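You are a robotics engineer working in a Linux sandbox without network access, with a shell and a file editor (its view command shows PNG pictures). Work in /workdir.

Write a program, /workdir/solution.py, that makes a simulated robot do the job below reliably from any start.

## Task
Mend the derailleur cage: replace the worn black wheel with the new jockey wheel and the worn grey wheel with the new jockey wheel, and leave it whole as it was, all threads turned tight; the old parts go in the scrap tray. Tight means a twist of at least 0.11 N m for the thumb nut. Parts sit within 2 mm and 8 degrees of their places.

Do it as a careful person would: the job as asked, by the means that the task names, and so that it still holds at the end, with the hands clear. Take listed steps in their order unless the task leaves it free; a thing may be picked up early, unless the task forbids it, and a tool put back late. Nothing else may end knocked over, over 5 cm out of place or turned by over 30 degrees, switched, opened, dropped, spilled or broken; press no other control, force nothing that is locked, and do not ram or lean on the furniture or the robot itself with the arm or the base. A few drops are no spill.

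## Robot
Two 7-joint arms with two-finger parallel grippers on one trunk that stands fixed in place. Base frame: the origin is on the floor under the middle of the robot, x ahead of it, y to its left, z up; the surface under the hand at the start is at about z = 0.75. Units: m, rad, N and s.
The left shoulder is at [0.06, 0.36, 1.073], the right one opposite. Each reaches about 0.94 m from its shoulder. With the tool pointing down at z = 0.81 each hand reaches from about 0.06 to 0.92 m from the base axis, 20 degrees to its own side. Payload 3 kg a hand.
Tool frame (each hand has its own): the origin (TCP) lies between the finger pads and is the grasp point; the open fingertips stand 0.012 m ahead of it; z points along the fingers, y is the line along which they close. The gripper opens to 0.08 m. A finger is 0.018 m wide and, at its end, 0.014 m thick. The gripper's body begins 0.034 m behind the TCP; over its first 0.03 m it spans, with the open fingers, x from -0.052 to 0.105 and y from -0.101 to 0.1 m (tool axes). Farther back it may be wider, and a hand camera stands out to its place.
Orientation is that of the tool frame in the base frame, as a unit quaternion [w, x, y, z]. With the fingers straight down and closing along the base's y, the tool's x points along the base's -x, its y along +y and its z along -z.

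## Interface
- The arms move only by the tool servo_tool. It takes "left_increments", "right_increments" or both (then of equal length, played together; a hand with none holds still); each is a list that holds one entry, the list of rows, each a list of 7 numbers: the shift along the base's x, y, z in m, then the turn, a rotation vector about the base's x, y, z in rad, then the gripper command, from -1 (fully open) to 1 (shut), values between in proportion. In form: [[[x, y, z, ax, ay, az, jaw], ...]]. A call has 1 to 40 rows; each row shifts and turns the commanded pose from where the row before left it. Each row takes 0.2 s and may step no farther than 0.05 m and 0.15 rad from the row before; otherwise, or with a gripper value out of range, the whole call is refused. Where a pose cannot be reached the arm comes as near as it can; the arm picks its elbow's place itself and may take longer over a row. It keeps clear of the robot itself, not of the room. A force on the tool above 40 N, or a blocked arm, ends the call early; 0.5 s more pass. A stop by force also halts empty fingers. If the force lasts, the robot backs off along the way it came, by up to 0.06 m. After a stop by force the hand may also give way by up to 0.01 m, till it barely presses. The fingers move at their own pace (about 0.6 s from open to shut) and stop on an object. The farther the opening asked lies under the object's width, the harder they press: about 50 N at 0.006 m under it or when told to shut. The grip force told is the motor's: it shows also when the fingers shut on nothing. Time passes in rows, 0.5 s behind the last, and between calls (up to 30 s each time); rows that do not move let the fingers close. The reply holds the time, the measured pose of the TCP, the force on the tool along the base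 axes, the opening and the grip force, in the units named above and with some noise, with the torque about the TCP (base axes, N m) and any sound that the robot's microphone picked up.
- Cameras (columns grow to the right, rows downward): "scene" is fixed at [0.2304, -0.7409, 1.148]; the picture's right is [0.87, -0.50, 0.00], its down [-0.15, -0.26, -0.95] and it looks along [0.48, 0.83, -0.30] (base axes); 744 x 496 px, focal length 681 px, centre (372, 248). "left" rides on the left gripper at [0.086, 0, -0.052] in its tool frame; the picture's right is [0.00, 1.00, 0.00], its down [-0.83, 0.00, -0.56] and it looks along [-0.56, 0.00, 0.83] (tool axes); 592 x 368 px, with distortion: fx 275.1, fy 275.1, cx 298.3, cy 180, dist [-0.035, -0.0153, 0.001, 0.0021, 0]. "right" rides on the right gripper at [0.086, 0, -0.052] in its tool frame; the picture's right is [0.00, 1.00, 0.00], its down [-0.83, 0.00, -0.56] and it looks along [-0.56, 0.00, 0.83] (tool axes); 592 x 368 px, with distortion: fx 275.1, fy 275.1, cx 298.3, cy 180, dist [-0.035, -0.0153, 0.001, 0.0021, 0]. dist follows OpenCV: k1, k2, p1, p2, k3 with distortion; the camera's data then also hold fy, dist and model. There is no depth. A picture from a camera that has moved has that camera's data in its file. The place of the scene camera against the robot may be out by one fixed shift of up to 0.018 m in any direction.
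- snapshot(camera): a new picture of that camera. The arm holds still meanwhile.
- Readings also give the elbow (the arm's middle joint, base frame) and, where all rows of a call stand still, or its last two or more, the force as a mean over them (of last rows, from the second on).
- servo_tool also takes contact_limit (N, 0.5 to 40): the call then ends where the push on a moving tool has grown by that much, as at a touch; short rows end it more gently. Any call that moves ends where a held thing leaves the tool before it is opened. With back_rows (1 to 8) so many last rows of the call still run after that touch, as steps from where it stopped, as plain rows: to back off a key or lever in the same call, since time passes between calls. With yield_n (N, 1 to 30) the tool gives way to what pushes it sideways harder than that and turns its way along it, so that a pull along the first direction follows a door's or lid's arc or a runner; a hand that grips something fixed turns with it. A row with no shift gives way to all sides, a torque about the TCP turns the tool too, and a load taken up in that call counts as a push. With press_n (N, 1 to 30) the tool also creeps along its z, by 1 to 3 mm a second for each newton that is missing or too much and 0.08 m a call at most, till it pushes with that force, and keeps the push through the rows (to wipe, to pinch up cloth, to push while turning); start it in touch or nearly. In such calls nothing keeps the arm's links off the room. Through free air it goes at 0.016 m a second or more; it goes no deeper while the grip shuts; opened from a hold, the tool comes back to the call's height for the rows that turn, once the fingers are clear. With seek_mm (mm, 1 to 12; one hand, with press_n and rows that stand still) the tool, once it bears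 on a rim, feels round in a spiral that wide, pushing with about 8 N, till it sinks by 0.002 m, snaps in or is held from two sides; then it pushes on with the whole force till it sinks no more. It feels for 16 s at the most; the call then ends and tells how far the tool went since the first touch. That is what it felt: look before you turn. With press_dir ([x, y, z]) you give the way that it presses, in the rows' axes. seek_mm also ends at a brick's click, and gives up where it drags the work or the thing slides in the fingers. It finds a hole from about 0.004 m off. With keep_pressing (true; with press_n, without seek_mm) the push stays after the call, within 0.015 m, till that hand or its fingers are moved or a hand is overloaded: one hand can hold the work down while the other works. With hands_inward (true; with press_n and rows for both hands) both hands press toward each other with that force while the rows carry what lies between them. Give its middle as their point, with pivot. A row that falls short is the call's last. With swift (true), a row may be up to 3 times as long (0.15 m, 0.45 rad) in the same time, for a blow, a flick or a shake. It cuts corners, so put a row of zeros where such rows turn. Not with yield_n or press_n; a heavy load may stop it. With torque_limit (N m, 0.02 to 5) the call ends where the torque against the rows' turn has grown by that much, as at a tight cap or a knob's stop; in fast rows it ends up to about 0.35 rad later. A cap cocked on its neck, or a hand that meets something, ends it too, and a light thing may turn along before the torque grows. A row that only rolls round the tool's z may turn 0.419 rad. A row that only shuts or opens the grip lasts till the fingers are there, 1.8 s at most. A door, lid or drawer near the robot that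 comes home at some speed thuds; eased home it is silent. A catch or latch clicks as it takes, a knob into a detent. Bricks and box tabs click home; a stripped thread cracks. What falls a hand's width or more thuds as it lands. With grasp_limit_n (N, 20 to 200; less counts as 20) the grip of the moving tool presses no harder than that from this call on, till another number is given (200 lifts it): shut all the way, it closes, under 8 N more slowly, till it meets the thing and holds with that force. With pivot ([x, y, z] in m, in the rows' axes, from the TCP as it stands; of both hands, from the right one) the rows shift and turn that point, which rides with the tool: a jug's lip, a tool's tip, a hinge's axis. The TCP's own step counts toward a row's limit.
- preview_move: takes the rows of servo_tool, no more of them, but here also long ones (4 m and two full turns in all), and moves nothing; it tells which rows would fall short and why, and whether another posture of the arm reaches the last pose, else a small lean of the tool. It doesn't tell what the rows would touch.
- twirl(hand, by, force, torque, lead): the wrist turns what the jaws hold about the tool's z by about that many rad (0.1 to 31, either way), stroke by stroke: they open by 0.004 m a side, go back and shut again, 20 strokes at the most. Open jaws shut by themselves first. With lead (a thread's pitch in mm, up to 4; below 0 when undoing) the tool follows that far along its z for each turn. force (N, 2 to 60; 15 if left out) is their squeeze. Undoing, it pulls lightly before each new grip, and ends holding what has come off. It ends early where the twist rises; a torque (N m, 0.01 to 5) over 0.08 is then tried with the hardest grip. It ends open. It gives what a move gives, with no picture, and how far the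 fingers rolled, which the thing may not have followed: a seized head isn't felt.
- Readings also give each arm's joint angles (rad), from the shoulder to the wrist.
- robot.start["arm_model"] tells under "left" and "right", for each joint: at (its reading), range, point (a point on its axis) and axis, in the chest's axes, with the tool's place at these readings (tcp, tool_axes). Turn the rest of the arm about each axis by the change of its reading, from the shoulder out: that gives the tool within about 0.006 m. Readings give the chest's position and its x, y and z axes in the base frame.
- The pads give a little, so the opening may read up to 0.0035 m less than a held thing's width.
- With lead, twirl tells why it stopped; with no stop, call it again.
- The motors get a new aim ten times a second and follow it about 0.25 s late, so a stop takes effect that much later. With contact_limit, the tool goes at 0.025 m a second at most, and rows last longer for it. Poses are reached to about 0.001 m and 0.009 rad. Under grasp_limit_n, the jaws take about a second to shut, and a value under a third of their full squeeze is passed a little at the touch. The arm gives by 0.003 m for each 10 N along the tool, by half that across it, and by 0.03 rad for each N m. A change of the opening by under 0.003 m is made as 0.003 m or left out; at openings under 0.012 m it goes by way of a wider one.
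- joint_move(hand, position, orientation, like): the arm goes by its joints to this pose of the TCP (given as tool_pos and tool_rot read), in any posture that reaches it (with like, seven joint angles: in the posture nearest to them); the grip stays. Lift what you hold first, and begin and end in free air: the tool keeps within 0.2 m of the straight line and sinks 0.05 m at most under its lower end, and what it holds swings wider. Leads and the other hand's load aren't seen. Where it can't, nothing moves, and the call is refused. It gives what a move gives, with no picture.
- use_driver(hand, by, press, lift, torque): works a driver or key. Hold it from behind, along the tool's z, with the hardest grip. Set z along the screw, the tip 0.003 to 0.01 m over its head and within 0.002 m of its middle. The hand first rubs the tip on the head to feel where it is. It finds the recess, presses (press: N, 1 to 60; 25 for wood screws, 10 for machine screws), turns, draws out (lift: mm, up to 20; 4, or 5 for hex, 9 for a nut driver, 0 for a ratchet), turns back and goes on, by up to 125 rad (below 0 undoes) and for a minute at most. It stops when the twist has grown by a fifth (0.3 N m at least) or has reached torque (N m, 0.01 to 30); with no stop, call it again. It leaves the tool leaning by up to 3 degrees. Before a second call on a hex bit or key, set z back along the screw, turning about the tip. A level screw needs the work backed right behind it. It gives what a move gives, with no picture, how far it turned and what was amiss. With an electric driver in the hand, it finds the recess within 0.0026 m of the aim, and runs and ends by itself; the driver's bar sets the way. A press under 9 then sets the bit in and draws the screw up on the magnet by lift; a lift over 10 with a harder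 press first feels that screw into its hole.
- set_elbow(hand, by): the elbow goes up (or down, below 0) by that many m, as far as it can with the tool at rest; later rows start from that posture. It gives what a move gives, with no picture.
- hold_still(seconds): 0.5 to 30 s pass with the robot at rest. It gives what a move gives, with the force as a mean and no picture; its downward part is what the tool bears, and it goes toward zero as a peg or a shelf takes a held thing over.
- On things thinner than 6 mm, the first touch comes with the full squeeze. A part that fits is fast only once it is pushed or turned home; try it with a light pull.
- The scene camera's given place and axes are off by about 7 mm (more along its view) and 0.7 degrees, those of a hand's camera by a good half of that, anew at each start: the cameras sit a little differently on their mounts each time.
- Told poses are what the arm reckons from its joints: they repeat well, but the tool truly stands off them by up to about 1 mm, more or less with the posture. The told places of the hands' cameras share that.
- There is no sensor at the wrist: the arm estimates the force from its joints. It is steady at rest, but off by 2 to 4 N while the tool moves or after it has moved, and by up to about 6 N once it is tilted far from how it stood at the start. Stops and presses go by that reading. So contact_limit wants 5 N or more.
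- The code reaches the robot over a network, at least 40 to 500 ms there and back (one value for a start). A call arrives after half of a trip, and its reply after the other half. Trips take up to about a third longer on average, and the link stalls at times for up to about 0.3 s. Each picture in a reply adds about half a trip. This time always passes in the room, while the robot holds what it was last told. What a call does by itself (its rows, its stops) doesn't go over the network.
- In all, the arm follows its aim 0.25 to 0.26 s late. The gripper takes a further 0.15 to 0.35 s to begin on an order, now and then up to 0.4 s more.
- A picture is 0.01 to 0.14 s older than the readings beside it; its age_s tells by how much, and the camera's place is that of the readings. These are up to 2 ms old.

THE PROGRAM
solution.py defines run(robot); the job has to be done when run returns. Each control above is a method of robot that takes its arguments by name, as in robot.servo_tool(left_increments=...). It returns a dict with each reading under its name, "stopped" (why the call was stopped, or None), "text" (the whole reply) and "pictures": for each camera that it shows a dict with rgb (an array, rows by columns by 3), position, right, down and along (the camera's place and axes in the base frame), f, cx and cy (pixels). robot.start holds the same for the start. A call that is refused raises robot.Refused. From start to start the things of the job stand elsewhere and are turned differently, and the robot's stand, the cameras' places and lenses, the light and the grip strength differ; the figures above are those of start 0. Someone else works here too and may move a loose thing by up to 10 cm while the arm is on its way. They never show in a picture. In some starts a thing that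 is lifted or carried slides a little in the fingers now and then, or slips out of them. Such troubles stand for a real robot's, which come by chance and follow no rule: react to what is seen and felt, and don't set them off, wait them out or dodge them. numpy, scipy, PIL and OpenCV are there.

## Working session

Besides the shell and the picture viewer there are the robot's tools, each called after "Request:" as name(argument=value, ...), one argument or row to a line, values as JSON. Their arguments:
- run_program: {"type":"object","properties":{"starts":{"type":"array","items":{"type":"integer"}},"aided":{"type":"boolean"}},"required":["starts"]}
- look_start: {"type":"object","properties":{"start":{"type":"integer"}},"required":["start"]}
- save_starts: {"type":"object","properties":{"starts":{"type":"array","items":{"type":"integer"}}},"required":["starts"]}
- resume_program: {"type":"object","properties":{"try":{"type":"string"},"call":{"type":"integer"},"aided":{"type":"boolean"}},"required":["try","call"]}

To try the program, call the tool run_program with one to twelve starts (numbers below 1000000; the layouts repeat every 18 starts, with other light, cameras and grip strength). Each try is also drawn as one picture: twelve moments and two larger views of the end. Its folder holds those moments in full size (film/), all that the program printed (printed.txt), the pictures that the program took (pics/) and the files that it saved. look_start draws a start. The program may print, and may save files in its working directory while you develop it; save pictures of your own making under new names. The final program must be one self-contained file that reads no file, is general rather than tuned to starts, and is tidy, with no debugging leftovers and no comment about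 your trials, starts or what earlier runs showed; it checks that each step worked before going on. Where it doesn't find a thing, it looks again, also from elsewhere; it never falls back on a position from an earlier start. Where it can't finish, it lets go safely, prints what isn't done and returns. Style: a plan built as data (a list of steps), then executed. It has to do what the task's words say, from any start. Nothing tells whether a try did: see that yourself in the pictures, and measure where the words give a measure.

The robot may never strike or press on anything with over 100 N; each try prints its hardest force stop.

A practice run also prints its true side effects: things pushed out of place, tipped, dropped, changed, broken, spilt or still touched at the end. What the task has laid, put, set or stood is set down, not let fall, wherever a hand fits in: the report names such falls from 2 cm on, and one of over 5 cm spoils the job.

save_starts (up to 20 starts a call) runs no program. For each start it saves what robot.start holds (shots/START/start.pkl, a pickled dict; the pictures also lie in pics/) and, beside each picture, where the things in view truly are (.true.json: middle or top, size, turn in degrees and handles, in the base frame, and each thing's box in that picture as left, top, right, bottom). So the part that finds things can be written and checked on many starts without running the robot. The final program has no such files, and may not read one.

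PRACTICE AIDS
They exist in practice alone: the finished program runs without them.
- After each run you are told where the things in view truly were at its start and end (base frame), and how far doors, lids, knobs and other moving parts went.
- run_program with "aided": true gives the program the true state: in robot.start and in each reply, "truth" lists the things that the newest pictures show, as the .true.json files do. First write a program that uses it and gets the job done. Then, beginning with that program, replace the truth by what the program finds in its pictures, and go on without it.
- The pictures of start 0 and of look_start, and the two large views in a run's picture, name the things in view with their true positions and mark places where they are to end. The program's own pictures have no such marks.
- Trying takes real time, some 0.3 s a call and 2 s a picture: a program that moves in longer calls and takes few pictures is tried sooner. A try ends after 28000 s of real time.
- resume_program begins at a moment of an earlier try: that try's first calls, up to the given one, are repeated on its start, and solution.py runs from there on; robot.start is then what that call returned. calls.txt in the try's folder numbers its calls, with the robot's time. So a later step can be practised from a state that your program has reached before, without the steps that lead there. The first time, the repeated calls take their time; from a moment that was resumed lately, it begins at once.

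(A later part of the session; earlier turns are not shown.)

```bash
cd /workdir && cat src/40_job.py; cat dev/shim.py
```

```text
# ---------------------------------------------------------------- the job

ALL_ROUND = np.pi / 2 + np.arange(2 * TEETH) * np.pi / TEETH    # tool yaws that pinch a wheel at a tooth's tip
ENDWAYS = (0.0, np.pi)
LEANS = (0.0, 0.15, -0.15, 0.3, -0.3, 0.45, -0.45, 0.6, -0.6)
GAP = 0.012                 # the open fingers stand this much wider than a part
STROKE = TWIST[1] - TWIST[0]
LEAD = PITCH * STROKE / (2 * np.pi)
LOOKOUTS = [[(0.42, 0.35), (0.42, 0.1), (0.42, -0.15)], [(0.58, 0.0), (0.6, 0.25), (0.55, 0.55), (0.3, 0.55)]]


class Place(NamedTuple):
    host: str
    spots: list             # (u, v) on the host
    height: float
    turns: tuple = ALL_ROUND    # the tool's yaws against the host
    slack: float = 0.002    # how far from a spot a part may sit


SHELF = Place("board", [(-0.06, -0.095), (0.06, -0.095), (0, -0.097), (0, 0.02)], 0.009, slack=0.03)
BARS = Place("board", [(0, -0.052)], 0.021, ENDWAYS, 0.03)
SCRAP = Place("tray", grid((-0.017, 0.017), (-0.02, 0.02), (0,))[:, :2], 0.0075, (-np.pi / 2, np.pi / 2), 0.035)


def on_stud(u, height, turns=ALL_ROUND):
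    return Place("cage", [(u, 0)], height, turns)


def aside(part):
    return BARS if part.kind is PLATE else SHELF


def things_at_the_start():
    cage, board = Thing("cage", CAGE), Thing("board", BOARD)
    return [cage, board, Thing("tray", TRAY),
            Thing("worn black wheel", WORN_WHEEL, cage, level(-STUD, 0, WHEEL_SEAT)),
            Thing("worn grey wheel", WORN_WHEEL, cage, level(STUD, 0, WHEEL_SEAT)),
            Thing("plate", PLATE, cage, level(0, 0, PLATE_SEAT)),
            Thing("first nut", NUT, cage, level(-STUD, 0, NUT_SEAT)),
            Thing("second nut", NUT, cage, level(STUD, 0, NUT_SEAT)),
            Thing("first new wheel", NEW_WHEEL, board, level(0.046, 0.084, 0.0165)),
            Thing("second new wheel", NEW_WHEEL, board, level(-0.046, 0.084, 0.0165))]


def hovering(tool):
    """The pose over a tool pose from where the camera sees past the fingers, and these clear the studs."""
    return at_height(tool, max(tool[2, 3] + 0.058, TABLE + STUD_TOP + TIP + 0.006))


def cheapest(options):
    return min(options, key=lambda option: option[0])


class Job:
    def __init__(self, robot):
        self.link = Link(robot)
        self.hands = [Hand(self.link, side) for side in ("left", "right")]
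        self.scene = Scene(things_at_the_start())
        self.first_views = [hand.view(robot.start["pictures"][hand.side]) for hand in self.hands]
        self.hand = None
        self.failed_grips = []

    # choosing a hand and a grip

    def cost(self, hand, tool, thing, where):
        """How awkward a tool pose is with a part at a pose: far, twisted, or near to other things."""
        twist, stretch = hand.twist(tool), hand.stretch(tool)
        if not TWIST[0] <= twist <= TWIST[1] or stretch > STRETCH:
            return np.inf
        points = np.vstack([hand.hull(tool, thing.kind.width + GAP), carry(raised(where, 0.004), thing.kind.sole)])
        solids = self.scene.solids(but=thing)
        gaps = np.maximum(outside(solids, points[:, None]), points[:, 2:] - solids[:, 6]).min(axis=0)
        crowding = (np.clip(2 - gaps / 0.002, 0, None) ** 2).sum()
        return crowding + max(0, (stretch - 0.66) / 0.03) ** 2 + 0.1 * twist ** 2 + 0.2 * abs(twist - hand.twist(hand.pose))

    def best_put(self, hand, tool, thing, place):
        """The cost and the tool pose of the best way to set down a part as that tool pose holds it.

        A nut that was taken up on its side is set on its edge, from where it tips onto its face.
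        """
        host, grip, options = self.scene[place.host].pose, inv(thing.pose) @ tool, []
        edge = -np.sign(grip[2, 0]) * min(0.7, tilt_of(grip) - 0.3) if tilt_of(grip) > 0.7 else 0.0
        for spot in place.spots:
            for turn in place.turns:
                seat = level(*spot, place.height, turn - yaw_of(grip))
                where = host @ seat @ pose(turn=edge * grip[:3, 1])
                swapped = thing.kind is PLATE and place.host == "cage" and seat[0, 0] < 0
                options.append((self.cost(hand, where @ grip, thing, where) + 3 * swapped, where @ grip))
        return cheapest(options)

    def grips(self, thing, lean):
        """Tool poses that pinch a part with a lean of the tool; off its middle too, if it leans on something."""
        kind, where, middle = thing.kind, thing.pose, thing.middle
        room = middle[2] - self.scene.ground(thing, [middle], wider=0.06) - 0.0005
        depth = np.clip((room - 0.009 * abs(np.sin(lean))) / np.cos(lean), 0.0008, kind.depth)
        shifts = (0, -0.007, 0.007) if thing.askew and kind is not NUT else (0,)
        return [level(*middle, yaw_of(where) + turn) @ pose(turn=(0, lean, 0)) @ pose((shift, 0, TIP - depth)) @ DOWN
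                for turn in (ENDWAYS if kind is PLATE else ALL_ROUND) for shift in shifts]

    def best_grip(self, thing, place, leans):
        """The hand and the tool pose that suit a part best, both where it lies and where it is to go."""
        where, options = thing.pose, [(np.inf, None, None)]
        for lean in leans:
            tools = self.grips(thing, lean)
            flaws = [6 * abs(lean) + 40 * abs(tool[:3, 1] @ where[:3, 2]) + 200 * abs(carry(inv(tool), thing.middle)[0])
                     + 4 * sum(np.allclose(tool, failed, atol=0.2) for failed in self.failed_grips) for tool in tools]
            for hand in self.hands:
                costs = np.add([self.cost(hand, tool, thing, where) for tool in tools], flaws)
                costs += 2 * (hand is not self.hand)
                options += [(costs[i] + self.best_put(hand, tools[i], thing, place)[0], hand, tools[i])
                            for i in np.argsort(costs)[:2] if costs[i] < np.inf]
        return cheapest(options)

    # getting there

    def travel(self, target):
        """Goes over the top to a pose. Round the tray, where tall things stand close, the hand does not turn."""
        here, tray = self.hand.pose, self.scene["tray"]
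        if apart(here, target) < 0.008 and norm(turn_of(inv(here) @ target)) < 0.35:
            return self.hand.glide(target)
        way = [at_height(m, max(TRAVEL, here[2, 3], target[2, 3])) for m in (here, target)]
        near = [m for m in way if tray.known and apart(m, tray.pose) < 0.1]
        if len(near) == 1:
            shift = (way[0] + way[1] - 2 * near[0])[:3, 3]
            way.insert(1, pose(shift * 0.15 / max(0.15, norm(shift))) @ near[0])
        self.hand.glide(*way, target)

    def view_from(self, tool):
        self.travel(tool)
        return self.hand.view()

    def use(self, hand):
        """Makes a hand the one that works; the other goes out of its way."""
        if self.hand not in (None, hand):
            self.travel(self.hand.home())
        self.hand = hand
        if hand.wound_up() and not hand.load:
            self.travel(hand.upright(hand.shoulder[0] + 0.55, hand.shoulder[1], HIGH + 0.05))
            hand.unwind()

    def calibrate(self):
        """Learns how the camera sits on the hand, from views of the cage all round."""
        hand, cage = self.hand, self.scene["cage"]
        hand.opening, hand.camera.error = 0.08, np.zeros(6)
        if not self.scene.find(cage, [self.view_from(hand.upright(*cage.pose[:2, 3], TRAVEL + 0.08))], 0.15):
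            self.search(cage)
        views = [self.view_from(hand.upright(*cage.pose[:2, 3], TRAVEL + 0.02 + 0.04 * (i % 2), twist))
                 for i, twist in enumerate(np.linspace(TWIST[1], TWIST[0], 6))]
        for _ in range(3):
            found = self.scene.measure(cage, views, cage.pose, FLAT + LENS)
            cage.place(found.pose, None)
            self.scene.orient(cage, views)
        if found.agreement < CAGE.sure:
            raise Hitch(f"the views of the {hand.side} camera do not agree")
        hand.camera.calibrated = True

    def search(self, thing):
        """Looks for a thing from higher up and from several sides."""
        hand = self.hand
        for reach, twists in ((0.18, (-0.4, 0.4)), (0.18, (-2.6, -1.8)), (0.3, (0.8, 1.5)), (0.4, (-1.0, -0.3))):
            above = [hand.upright(*thing.pose[:2, 3], TABLE + 0.26, twist) for twist in twists]
            views = [self.view_from(hand.upright(*carry(m, (0.3 * reach, 0, 0)), twist))
                     for m, twist in zip(above, twists)]
            if self.scene.find(thing, views, reach):
                return
        raise Hitch(f"the {thing.name} is not to be seen")

    def look(self, tool, thing):
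        """Finds a thing and what it lies on in two views from over a tool pose, or else searches for it."""
        hand, hover = self.hand, hovering(tool)
        higher = at_height(hover, max(TRAVEL, hover[2, 3] + 0.03))
        beside = min((higher @ pose((0, y, 0)) for y in (-0.045, 0.045)), key=hand.stretch)
        if apart(hover, hand.pose) < 0.01:
            views = [self.view_from(m) for m in (hover, beside)][::-1]
        else:
            views = [self.view_from(m) for m in (beside, hover)]
        if not self.scene.find(thing, views, 0.15):
            self.search(thing)
        if hand.load:
            self.check_hold(strict=thing.kind is CAGE)

    def check_hold(self, strict):
        """Looks at the load. A part that is to go on a stud must not have slid."""
        load = self.hand.load
        if not self.scene.check_hold(load, self.hand.view(of_load=True)) and strict:
            raise Hitch(f"the {load.name} has slid in the fingers")

    def approach(self, thing, choose):
        """Takes a hand over the tool pose that choose() gives, and looks until the thing is where it was expected."""
        if thing.kind.width and thing.host is None:
            self.search(thing)
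        seen = False
        for _ in range(6):
            cost, hand, tool = choose()
            if cost == np.inf:
                raise Hitch(f"the {thing.name} is out of reach")
            if seen and hand is self.hand:
                self.travel(hovering(tool))
                hand.settle(hovering(tool), 0.001)
                return tool
            self.use(hand)
            if not hand.camera.calibrated:
                self.calibrate()
                continue
            if not hand.load:
                hand.opening = thing.kind.width + GAP
            expected = thing.pose
            self.look(tool, thing)
            seen = norm((thing.pose - expected)[:3, 3]) < 0.015
        raise Hitch(f"the {thing.name} does not keep still")

    # handling a part

    def pick(self, thing, place):
        tool = self.approach(thing, lambda: self.best_grip(thing, aside(thing) if thing.askew else place, LEANS))
        hand = self.hand
        self.failed_grips.append(tool)
        hand.feel(tool[2, 3], 0.005)
        if carry(hand.pose, (0, 0, TIP))[2] > carry(thing.pose, (0, 0, thing.kind.face))[2] - 0.001:
            raise Hitch(f"the fingers do not get down to the {thing.name}")
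        hand.shut(thing)
        self.lift(thing)
        self.failed_grips.clear()
        if thing.askew:
            raise Hitch(f"the {thing.name} lay askew and needs a fresh grip")

    def lift(self, thing):
        hand, host, offset = self.hand, thing.host, thing.offset
        hand.take_up(thing)
        if not hand.feel(hand.pose[2, 3] + 0.025, 0.004):
            hand.load, thing.host, thing.offset = None, host, offset
            raise Hitch(f"the {thing.name} does not come off")

    def put(self, thing, place):
        hand, host = self.hand, self.scene[place.host]

        def choose():
            cost, best = self.best_put(hand, hand.pose, thing, place)
            return cost, hand, best

        tool = self.approach(host, choose)
        threaded = host.kind is CAGE
        ready = raised(tool, STUD_TOP + 0.003 - place.height if threaded else 0.008)
        if hand.feel(ready[2, 3], 0.005) and threaded:
            hand.settle(ready)
        leeway = min(0.006, 0.6 * (STUD_TOP - place.height)) if threaded else 0.012
        for _ in range(4):
            hand.feel(tool[2, 3] - 0.007)
            high = hand.pose[2, 3] - tool[2, 3]
            if high < -0.005:
                raise Hitch(f"there is nothing under the {thing.name}")
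            if high < leeway:
                if threaded:
                    self.check_hold(strict=True)
                elif carry(hand.pose, (0, 0, TIP))[2] < thing.pose[2, 3] + 0.001:
                    hand.play([hand.rest(0.002), hand.rest()])
                thing.place(tool @ thing.offset, host)
                return self.release()
            if not (threaded and hand.seek()):
                break
            leeway = 0.007
        raise Hitch(f"the {thing.name} does not go down to its place")

    def release(self):
        """Opens the fingers and draws them off upward."""
        hand = self.hand
        hand.load = None
        hand.open(hand.opening or min(0.08, hand.read("gripper_width") + GAP))
        hand.play([hand.rest(0.015)] * 2)

    def lies_at(self, thing, place):
        """The spot of a place where a part is believed to lie, as a pose against its host; or None."""
        offset = inv(self.scene[place.host].pose) @ thing.pose
        for spot in place.spots:
            if norm(offset[:3, 3] - (*spot, place.height)) < place.slack and tilt_of(offset) < 50 * place.slack:
                return level(*spot, place.height, yaw_of(offset))

    def confirm(self, thing, place):
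        """Looks whether a part lies at a place."""
        tool = self.hand.pose
        tool[:3, 3] = thing.middle + (0, 0, TIP - thing.kind.depth)
        self.look(tool, thing)
        seat = self.lies_at(thing, place)
        if seat is None:
            raise Hitch(f"the {thing.name} is not at its place")
        host = self.scene[place.host]
        thing.place(host.pose @ seat if host.kind is CAGE else thing.pose, host)

    def straddle(self, nut, place, sense):
        """Sets the open fingers round a nut, wound up for a stroke: anticlockwise 1, clockwise -1."""
        def choose():
            cost, hand, tool = self.best_grip(nut, place, (0.0,))
            if hand:
                wound = TWIST[0] if sense * hand.sign > 0 else TWIST[1]
                tool = tool @ level(0, 0, 0, hand.sign * (hand.twist(tool) - wound))
            return cost, hand, tool

        tool = self.approach(nut, choose)
        if not self.hand.feel(tool[2, 3], 0.005):
            raise Hitch(f"the fingers do not get down to the {nut.name}")
        self.hand.settle(tool)

    def stroke(self, nut, sense, force, last=False):
        """Turns a nut as far as the wrist goes; unless it is the last stroke, the fingers open and go back."""
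        hand = self.hand
        hand.shut(nut, force)
        rows = [hand.rest(min(0, sense * LEAD))] + hand.roll(sense * STROKE) + [hand.rest()]
        if not last:
            hand.opening = NUT.width + GAP
            rows += [hand.rest()] + hand.roll(-sense * STROKE) + [hand.rest(max(0, sense * LEAD))]
        stopped = hand.play(rows)
        if stopped:
            raise Hitch(f"turning the {nut.name} was stopped: {stopped}")
        nut.offset = raised(nut.offset, sense * LEAD)

    # the steps

    def survey(self):
        """Finds the cage, the board and the tray from above."""
        for hand in reversed(self.hands):
            self.use(hand)
        wanted = [self.scene[name] for name in ("cage", "board", "tray")]
        views, self.first_views = self.first_views, []
        for lookouts in LOOKOUTS:
            views += [self.view_from(level(x, y, HIGH) @ DOWN) for x, y in lookouts]
            wanted = [thing for thing in wanted if not self.scene.discover(thing, views)]
            if not wanted:
                return
        raise Hitch(f"the {wanted[0].name} is not to be seen")

    def undo(self, name):
        """Screws a nut off its stud, and keeps it in the fingers."""
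        nut = self.scene[name]
        if nut.host is not self.scene["cage"]:
            return
        self.straddle(nut, SHELF, 1)
        for left in reversed(range(max(2, int((NUT_FREE - nut.offset[2, 3]) / LEAD) + 1))):
            self.stroke(nut, 1, 200, last=not left)
            nut.offset[2, 3] = min(nut.offset[2, 3], NUT_FREE)
        self.lift(nut)

    def bring(self, name, place):
        """Takes a part from wherever it is to a place."""
        thing = self.scene[name]
        if not thing.held and (thing.host is None or self.lies_at(thing, place) is None):
            self.pick(thing, place)
        if thing.held:
            self.put(thing, place)
        self.confirm(thing, place)

    def tighten(self, name, place):
        """Runs a nut down its stud with a light grip, turns it till the twist rises, and nips it up."""
        nut = self.scene[name]
        self.straddle(nut, place, -1)
        hand = self.hand
        for _ in range(int((nut.offset[2, 3] - NUT_SEAT) / LEAD)):
            self.stroke(nut, -1, 20)
        nut.offset[2, 3] = NUT_SEAT
        seated = hand.upright(*hand.pose[:2, 3], nut.middle[2] + TIP - NUT.depth)
        for torque in (0.16, 0.16, 0.14, 0.12):
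            stopped = self.link.call("twirl", hand=hand.side, by=6, lead=PITCH * 1000, torque=torque, force=20)
            hand.glide(seated)
            if "torque asked for" in (stopped or ""):
                break
        else:
            raise Hitch(f"the {nut.name} does not come tight")
        hand.shut(nut)
        hand.play(hand.roll(-0.05) * 6 + [hand.rest()])
        self.release()
        self.confirm(nut, place)

    def withdraw(self):
        """Takes the hand well clear of the work."""
        self.travel(self.hand.home())

    # when a step has gone wrong

    def recover(self):
        """Frees the hand. Its load is set down, to be taken up afresh."""
        hand = self.hand
        if not hand.load:
            return self.release()
        hand.feel(hand.pose[2, 3] + 0.03, 0.004)
        self.put(hand.load, aside(hand.load))

    def give_up(self):
        hand = self.hand
        for resort in (self.recover, lambda: hand.load and hand.feel(TABLE, 0.004), self.release, self.withdraw):
            try:
                resort()
            except Hitch as hitch:
                print(hitch)


class Step(NamedTuple):
    words: str
    action: object
    arguments: tuple = ()


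PLAN = [
    Step("find the cage, the board and the tray", Job.survey),
    Step("undo the first nut", Job.undo, ("first nut",)),
    Step("lay the first nut aside", Job.bring, ("first nut", SHELF)),
    Step("undo the second nut", Job.undo, ("second nut",)),
    Step("lay the second nut aside", Job.bring, ("second nut", SHELF)),
    Step("lay the plate aside", Job.bring, ("plate", BARS)),
    Step("scrap the worn black wheel", Job.bring, ("worn black wheel", SCRAP)),
    Step("fit a new wheel in its place", Job.bring, ("first new wheel", on_stud(-STUD, WHEEL_SEAT))),
    Step("scrap the worn grey wheel", Job.bring, ("worn grey wheel", SCRAP)),
    Step("fit a new wheel in its place", Job.bring, ("second new wheel", on_stud(STUD, WHEEL_SEAT))),
    Step("put the plate back", Job.bring, ("plate", on_stud(0, PLATE_SEAT, ENDWAYS))),
    Step("set the first nut on its stud", Job.bring, ("first nut", on_stud(-STUD, NUT_FREE))),
    Step("tighten the first nut", Job.tighten, ("first nut", on_stud(-STUD, NUT_SEAT))),
    Step("set the second nut on its stud", Job.bring, ("second nut", on_stud(STUD, NUT_FREE))),
    Step("tighten the second nut", Job.tighten, ("second nut", on_stud(STUD, NUT_SEAT))),
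    Step("take the hands clear", Job.withdraw),
]
TRIES = 10


def execute(job, step):
    """Carries out a step, with fresh tries after a hitch; tells whether it was done."""
    for tried in range(TRIES):
        try:
            if tried:
                job.recover()
            step.action(job, *step.arguments)
            return True
        except Hitch as hitch:
            print(f"Trying to {step.words}: {hitch}.")
    return False


def run(robot):
    job = Job(robot)
    for number, step in enumerate(PLAN):
        if not execute(job, step):
            job.give_up()
            print("Not done: " + "; ".join(step.words for step in PLAN[number:]) + ".")
            return
    print("The cage is mended and the worn wheels are in the scrap tray.")


# ================================================================ DEV SHIM
import sys as _sys, pickle as _pickle, time as _time, traceback as _tb, os as _os
np.set_printoptions(precision=4, suppress=True, linewidth=200)
_NAMES = {CAGE: ['rear derailleur'], BOARD: ['jockey wheel board'], TRAY: ['scrap tray'], NUT: ['thumb nut'], PLATE: ['cage plate'],
          NEW_WHEEL: ['new jockey wheel'], WORN_WHEEL: ['worn black wheel', 'worn grey wheel']}
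_HALF = {NUT: .005, PLATE: .00125, NEW_WHEEL: .0047, WORN_WHEEL: .0047}
class _D: log = _sys.stdout; rec = None; job = None; fits = []; chunk = 0; trouble = None; rng = None
def _log(*a): print(*a, file=_D.log, flush=True)
def _strip(r):
    r = dict(r); r['pictures'] = {k: dict(p, rgb=cv2.imencode('.png', p['rgb'])[1]) for k, p in (r.get('pictures') or {}).items()}
    return r
def _unstrip(r):
    r = dict(r); r['pictures'] = {k: dict(p, rgb=cv2.imdecode(p['rgb'], 1)) for k, p in r['pictures'].items()}
    return r
def _load(path):
    out = []
    for p in [path] + [f'{path}{i}' for i in range(1, 30)]:
        if not _os.path.exists(p): break
        with open(p, 'rb') as f:
            try:
                while True: out.append(_pickle.load(f))
            except (EOFError, _pickle.UnpicklingError): pass
    return out
class _Rec:
    """Records calls; with past, replays these first."""
    def __init__(self, robot, past=None, save=True):
        self.robot, self.Refused, self.past, self.n, self.t = robot, robot.Refused, past or [], 0, 0.0
        self.start = _unstrip(self.past[0][2]) if past else robot.start
        self.f = open('calls.pkl', 'wb') if save else None
        self.truth = self.start.get('truth'); self.dump(('start', {}, _strip(self.start)))
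    def dump(self, x):
        if self.f:
            _pickle.dump(x, self.f); self.f.flush()
            if self.f.tell() > 3.5e7: _D.chunk += 1; self.f = open(f'calls.pkl{_D.chunk}', 'wb')
    def __getattr__(self, name):
        def call(**kw):
            self.n += 1
            if self.n < len(self.past):
                n0, kw0, r = self.past[self.n]
                if n0 != name: raise SystemExit(f'replay differs at call {self.n}: {n0} then, {name} now')
                if isinstance(r, str): self.dump((name, kw, r)); raise self.Refused(r)
                r = _unstrip(r)
            else:
                try: r = getattr(self.robot, name)(**kw)
                except self.Refused as e:
                    self.dump((name, kw, str(e))); _log(f'  #{self.n} {name} REFUSED {e}'); raise
            self.dump((name, kw, _strip(r)))
            if name == 'snapshot':
                self.truth = r.get('truth'); _log(f'  #{self.n} snap {kw["camera"]}'); return r
            if name == 'twirl' and self.truth:
                t = self.snapshot(camera=kw['hand'])['truth']; _log(' after twirl', [(x['centre'], x['yaw']) for x in t if x['name'] == 'thumb nut'])
            side = kw.get('hand') or ('left' if 'left_increments' in kw else 'right'); self.t = r['time_s']
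            rows = np.array(kw.get(side + '_increments', [[[0] * 7]])[0]); opts = {k: v for k, v in kw.items() if 'increments' not in k and k != 'hand'}
            m = pose(r[side + '_tool_pos'], Rotation.from_quat(np.roll(r[side + '_tool_rot'], -1)).as_rotvec())
            _log(f"  #{self.n} t{r['time_s']:.0f} {side[0]} {'' if name == 'servo_tool' else name}{len(rows)}r d{np.round(rows[:, :3].sum(0) * 1e3, 1)} a{rows[:, 5].sum():.2f} {opts or ''}"
                 f" -> {m[:3, 3]} yaw{yaw_of(m):.2f} tilt{tilt_of(m):.2f} w{r[side + '_gripper_width']:.4f} F{np.array(r[side + '_force'])} Tz{r[side + '_wrist_torque'][2]} j{np.round(r[side + '_joint angles'], 1)[[0, 2, 6]]}"
                 + (f" STOP {r['stopped']}" if r['stopped'] else '') + ''.join(' | ' + l for l in r['text'].split('\n') if l.startswith('sound')))
            return r
        return call
def _versus(thing):
    m = thing.pose; s = f'{m[:3, 3]} yaw{np.degrees(yaw_of(m)):.1f} tilt{np.degrees(tilt_of(m)):.1f}'
    ts = [t for t in _D.rec.truth or [] if t['name'] in _NAMES[thing.kind] and 'centre' in t]
    if ts:
        c = carry(m, (0, 0, _HALF.get(thing.kind, 0)))
        t = min(ts, key=lambda t: norm(np.array(t['centre']) - c)); e = (c - t['centre']) * 1e3
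        if thing.kind not in _HALF: e = e[:2]
        s += f" ERR{np.round(e, 1)} dyaw{np.degrees(wrap(yaw_of(m) - np.radians(t['yaw']), thing.kind.period or 7)):.1f} (true yaw{t['yaw']} tilt{t['tilt']})"
    return s
def _wrap(cls, name, after):
    f = getattr(cls, name)
    def g(self, *a, **k):
        t = _time.process_time(); r = f(self, *a, **k); after(self, r, _time.process_time() - t, *a, **k); return r
    setattr(cls, name, g)
def _fits():
    s = ' '.join(_D.fits[-8:]); _D.fits.clear(); return s
_wrap(Scene, 'credit', lambda s, r, t, th, v, F: _D.fits.append(f"{'*' if r else ''}{F.agreement:.2f}/{F.firmness:.0f}"))
_wrap(Scene, 'locate', lambda s, r, t, th, *a, **k: _log(f" find {th.name}: {'OK' if r else 'FAILED'} {_versus(th)} [{_fits()}] {t:.1f}s"))
_wrap(Scene, 'discover', lambda s, r, t, th, *a: _log(f" discover {th.name}: {_versus(th) if r else 'FAILED'} [{_fits()}] {t:.1f}s"))
_wrap(Scene, 'check_hold', lambda s, r, t, th, v: _log(f" hold {th.name}: {'steady' if r else 'SLID'} off{np.round(th.offset[:3, 3] * 1e3, 1)} {_versus(th)} {t:.1f}s"))
_wrap(Job, 'calibrate', lambda s, r, t, *a: _log(f" calibrated {s.hand.side} {s.hand.camera.error * 1e3} {_versus(s.scene['cage'])} {t:.1f}s"))
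_wrap(Job, 'best_grip', lambda s, r, t, th, *a: _log(f" grip {th.name}: cost {r[0]:.1f} " + (f"{r[1].side} twist{r[1].twist(r[2]):.2f} lean{tilt_of(r[2]):.2f} stretch{r[1].stretch(r[2]):.3f} at{r[2][:3, 3]}" if r[1] else '') + f" {t:.1f}s"))
_execute, _run = execute, run
def print(*a, **k):
    import builtins
    if 'file' in k: return builtins.print(*a, **k)
    builtins.print(*a, **k)
    if _D.log is not _sys.stdout: builtins.print('!!', *a, file=_D.log, flush=True)
def execute(job, step):
    _D.job = job; _log(f'== {step.words} (t{_D.rec.t:.0f})')
    if _D.rng is None: _D.rng = np.random.default_rng(int(np.asarray(_D.rec.start['pictures']['left']['rgb'], int).sum()))
    u = _D.rng.random(); _D.draw = _D.rng.random(5)
    _D.trouble = 'drop' if u < _DROP else 'move' if u > 1 - _MOVE else None
    return _execute(job, step)
_approach, _call = Job.approach, Link.call
def _moved_approach(job, thing, choose):
    if _D.trouble == 'move' and thing.known:
        _D.trouble = None; d = _D.draw; root = thing.host if isinstance(thing.host, Thing) else thing
        r, a = 0.03 + 0.07 * d[0], 6.28 * d[1]; m = root.pose
        root.place(level(m[0, 3] + r * np.cos(a), m[1, 3] + r * np.sin(a), m[2, 3], yaw_of(m) + d[2] - .5), root.host); _log(f'!! TEST moved {root.name} by {r:.3f}')
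    return _approach(job, thing, choose)
def _dropping_call(link, control, **kw):
    hand = _D.job.hand
    if _D.trouble == 'drop' and control == 'servo_tool' and hand.load and len(kw) == 1:
        (key, (rows,)), = kw.items()
        if norm(np.array(rows)[:, :2].sum(0)) > 0.1:
            _D.trouble = None; k = 1 + int(_D.draw[0] * (len(rows) - 5)); w = 1 - (hand.read('gripper_width') + 0.006) / 0.04
            _log(f'!! TEST drops {hand.load.name}'); rows = rows[:k] + [r[:6] + [w] for r in rows[k:k + 3]] + rows[k + 3:] + [[0] * 6 + [1]] * 5
            kw = {key: [rows[:40]]}
    return _call(link, control, **kw)
Job.approach, Link.call = _moved_approach, _dropping_call
def run(robot):
    _D.log = open('log.txt', 'w')
    past = _load(_RESUME[0])[:_RESUME[1] + 1] if _RESUME else None
    _D.rec = _Rec(robot, past)
    try: _run(_D.rec)
    except Exception: _log(_tb.format_exc()); raise
    _log(f'== end (t{_D.rec.t:.0f})')
_RESUME = None
_DROP, _MOVE = 0.35, 0.2
```

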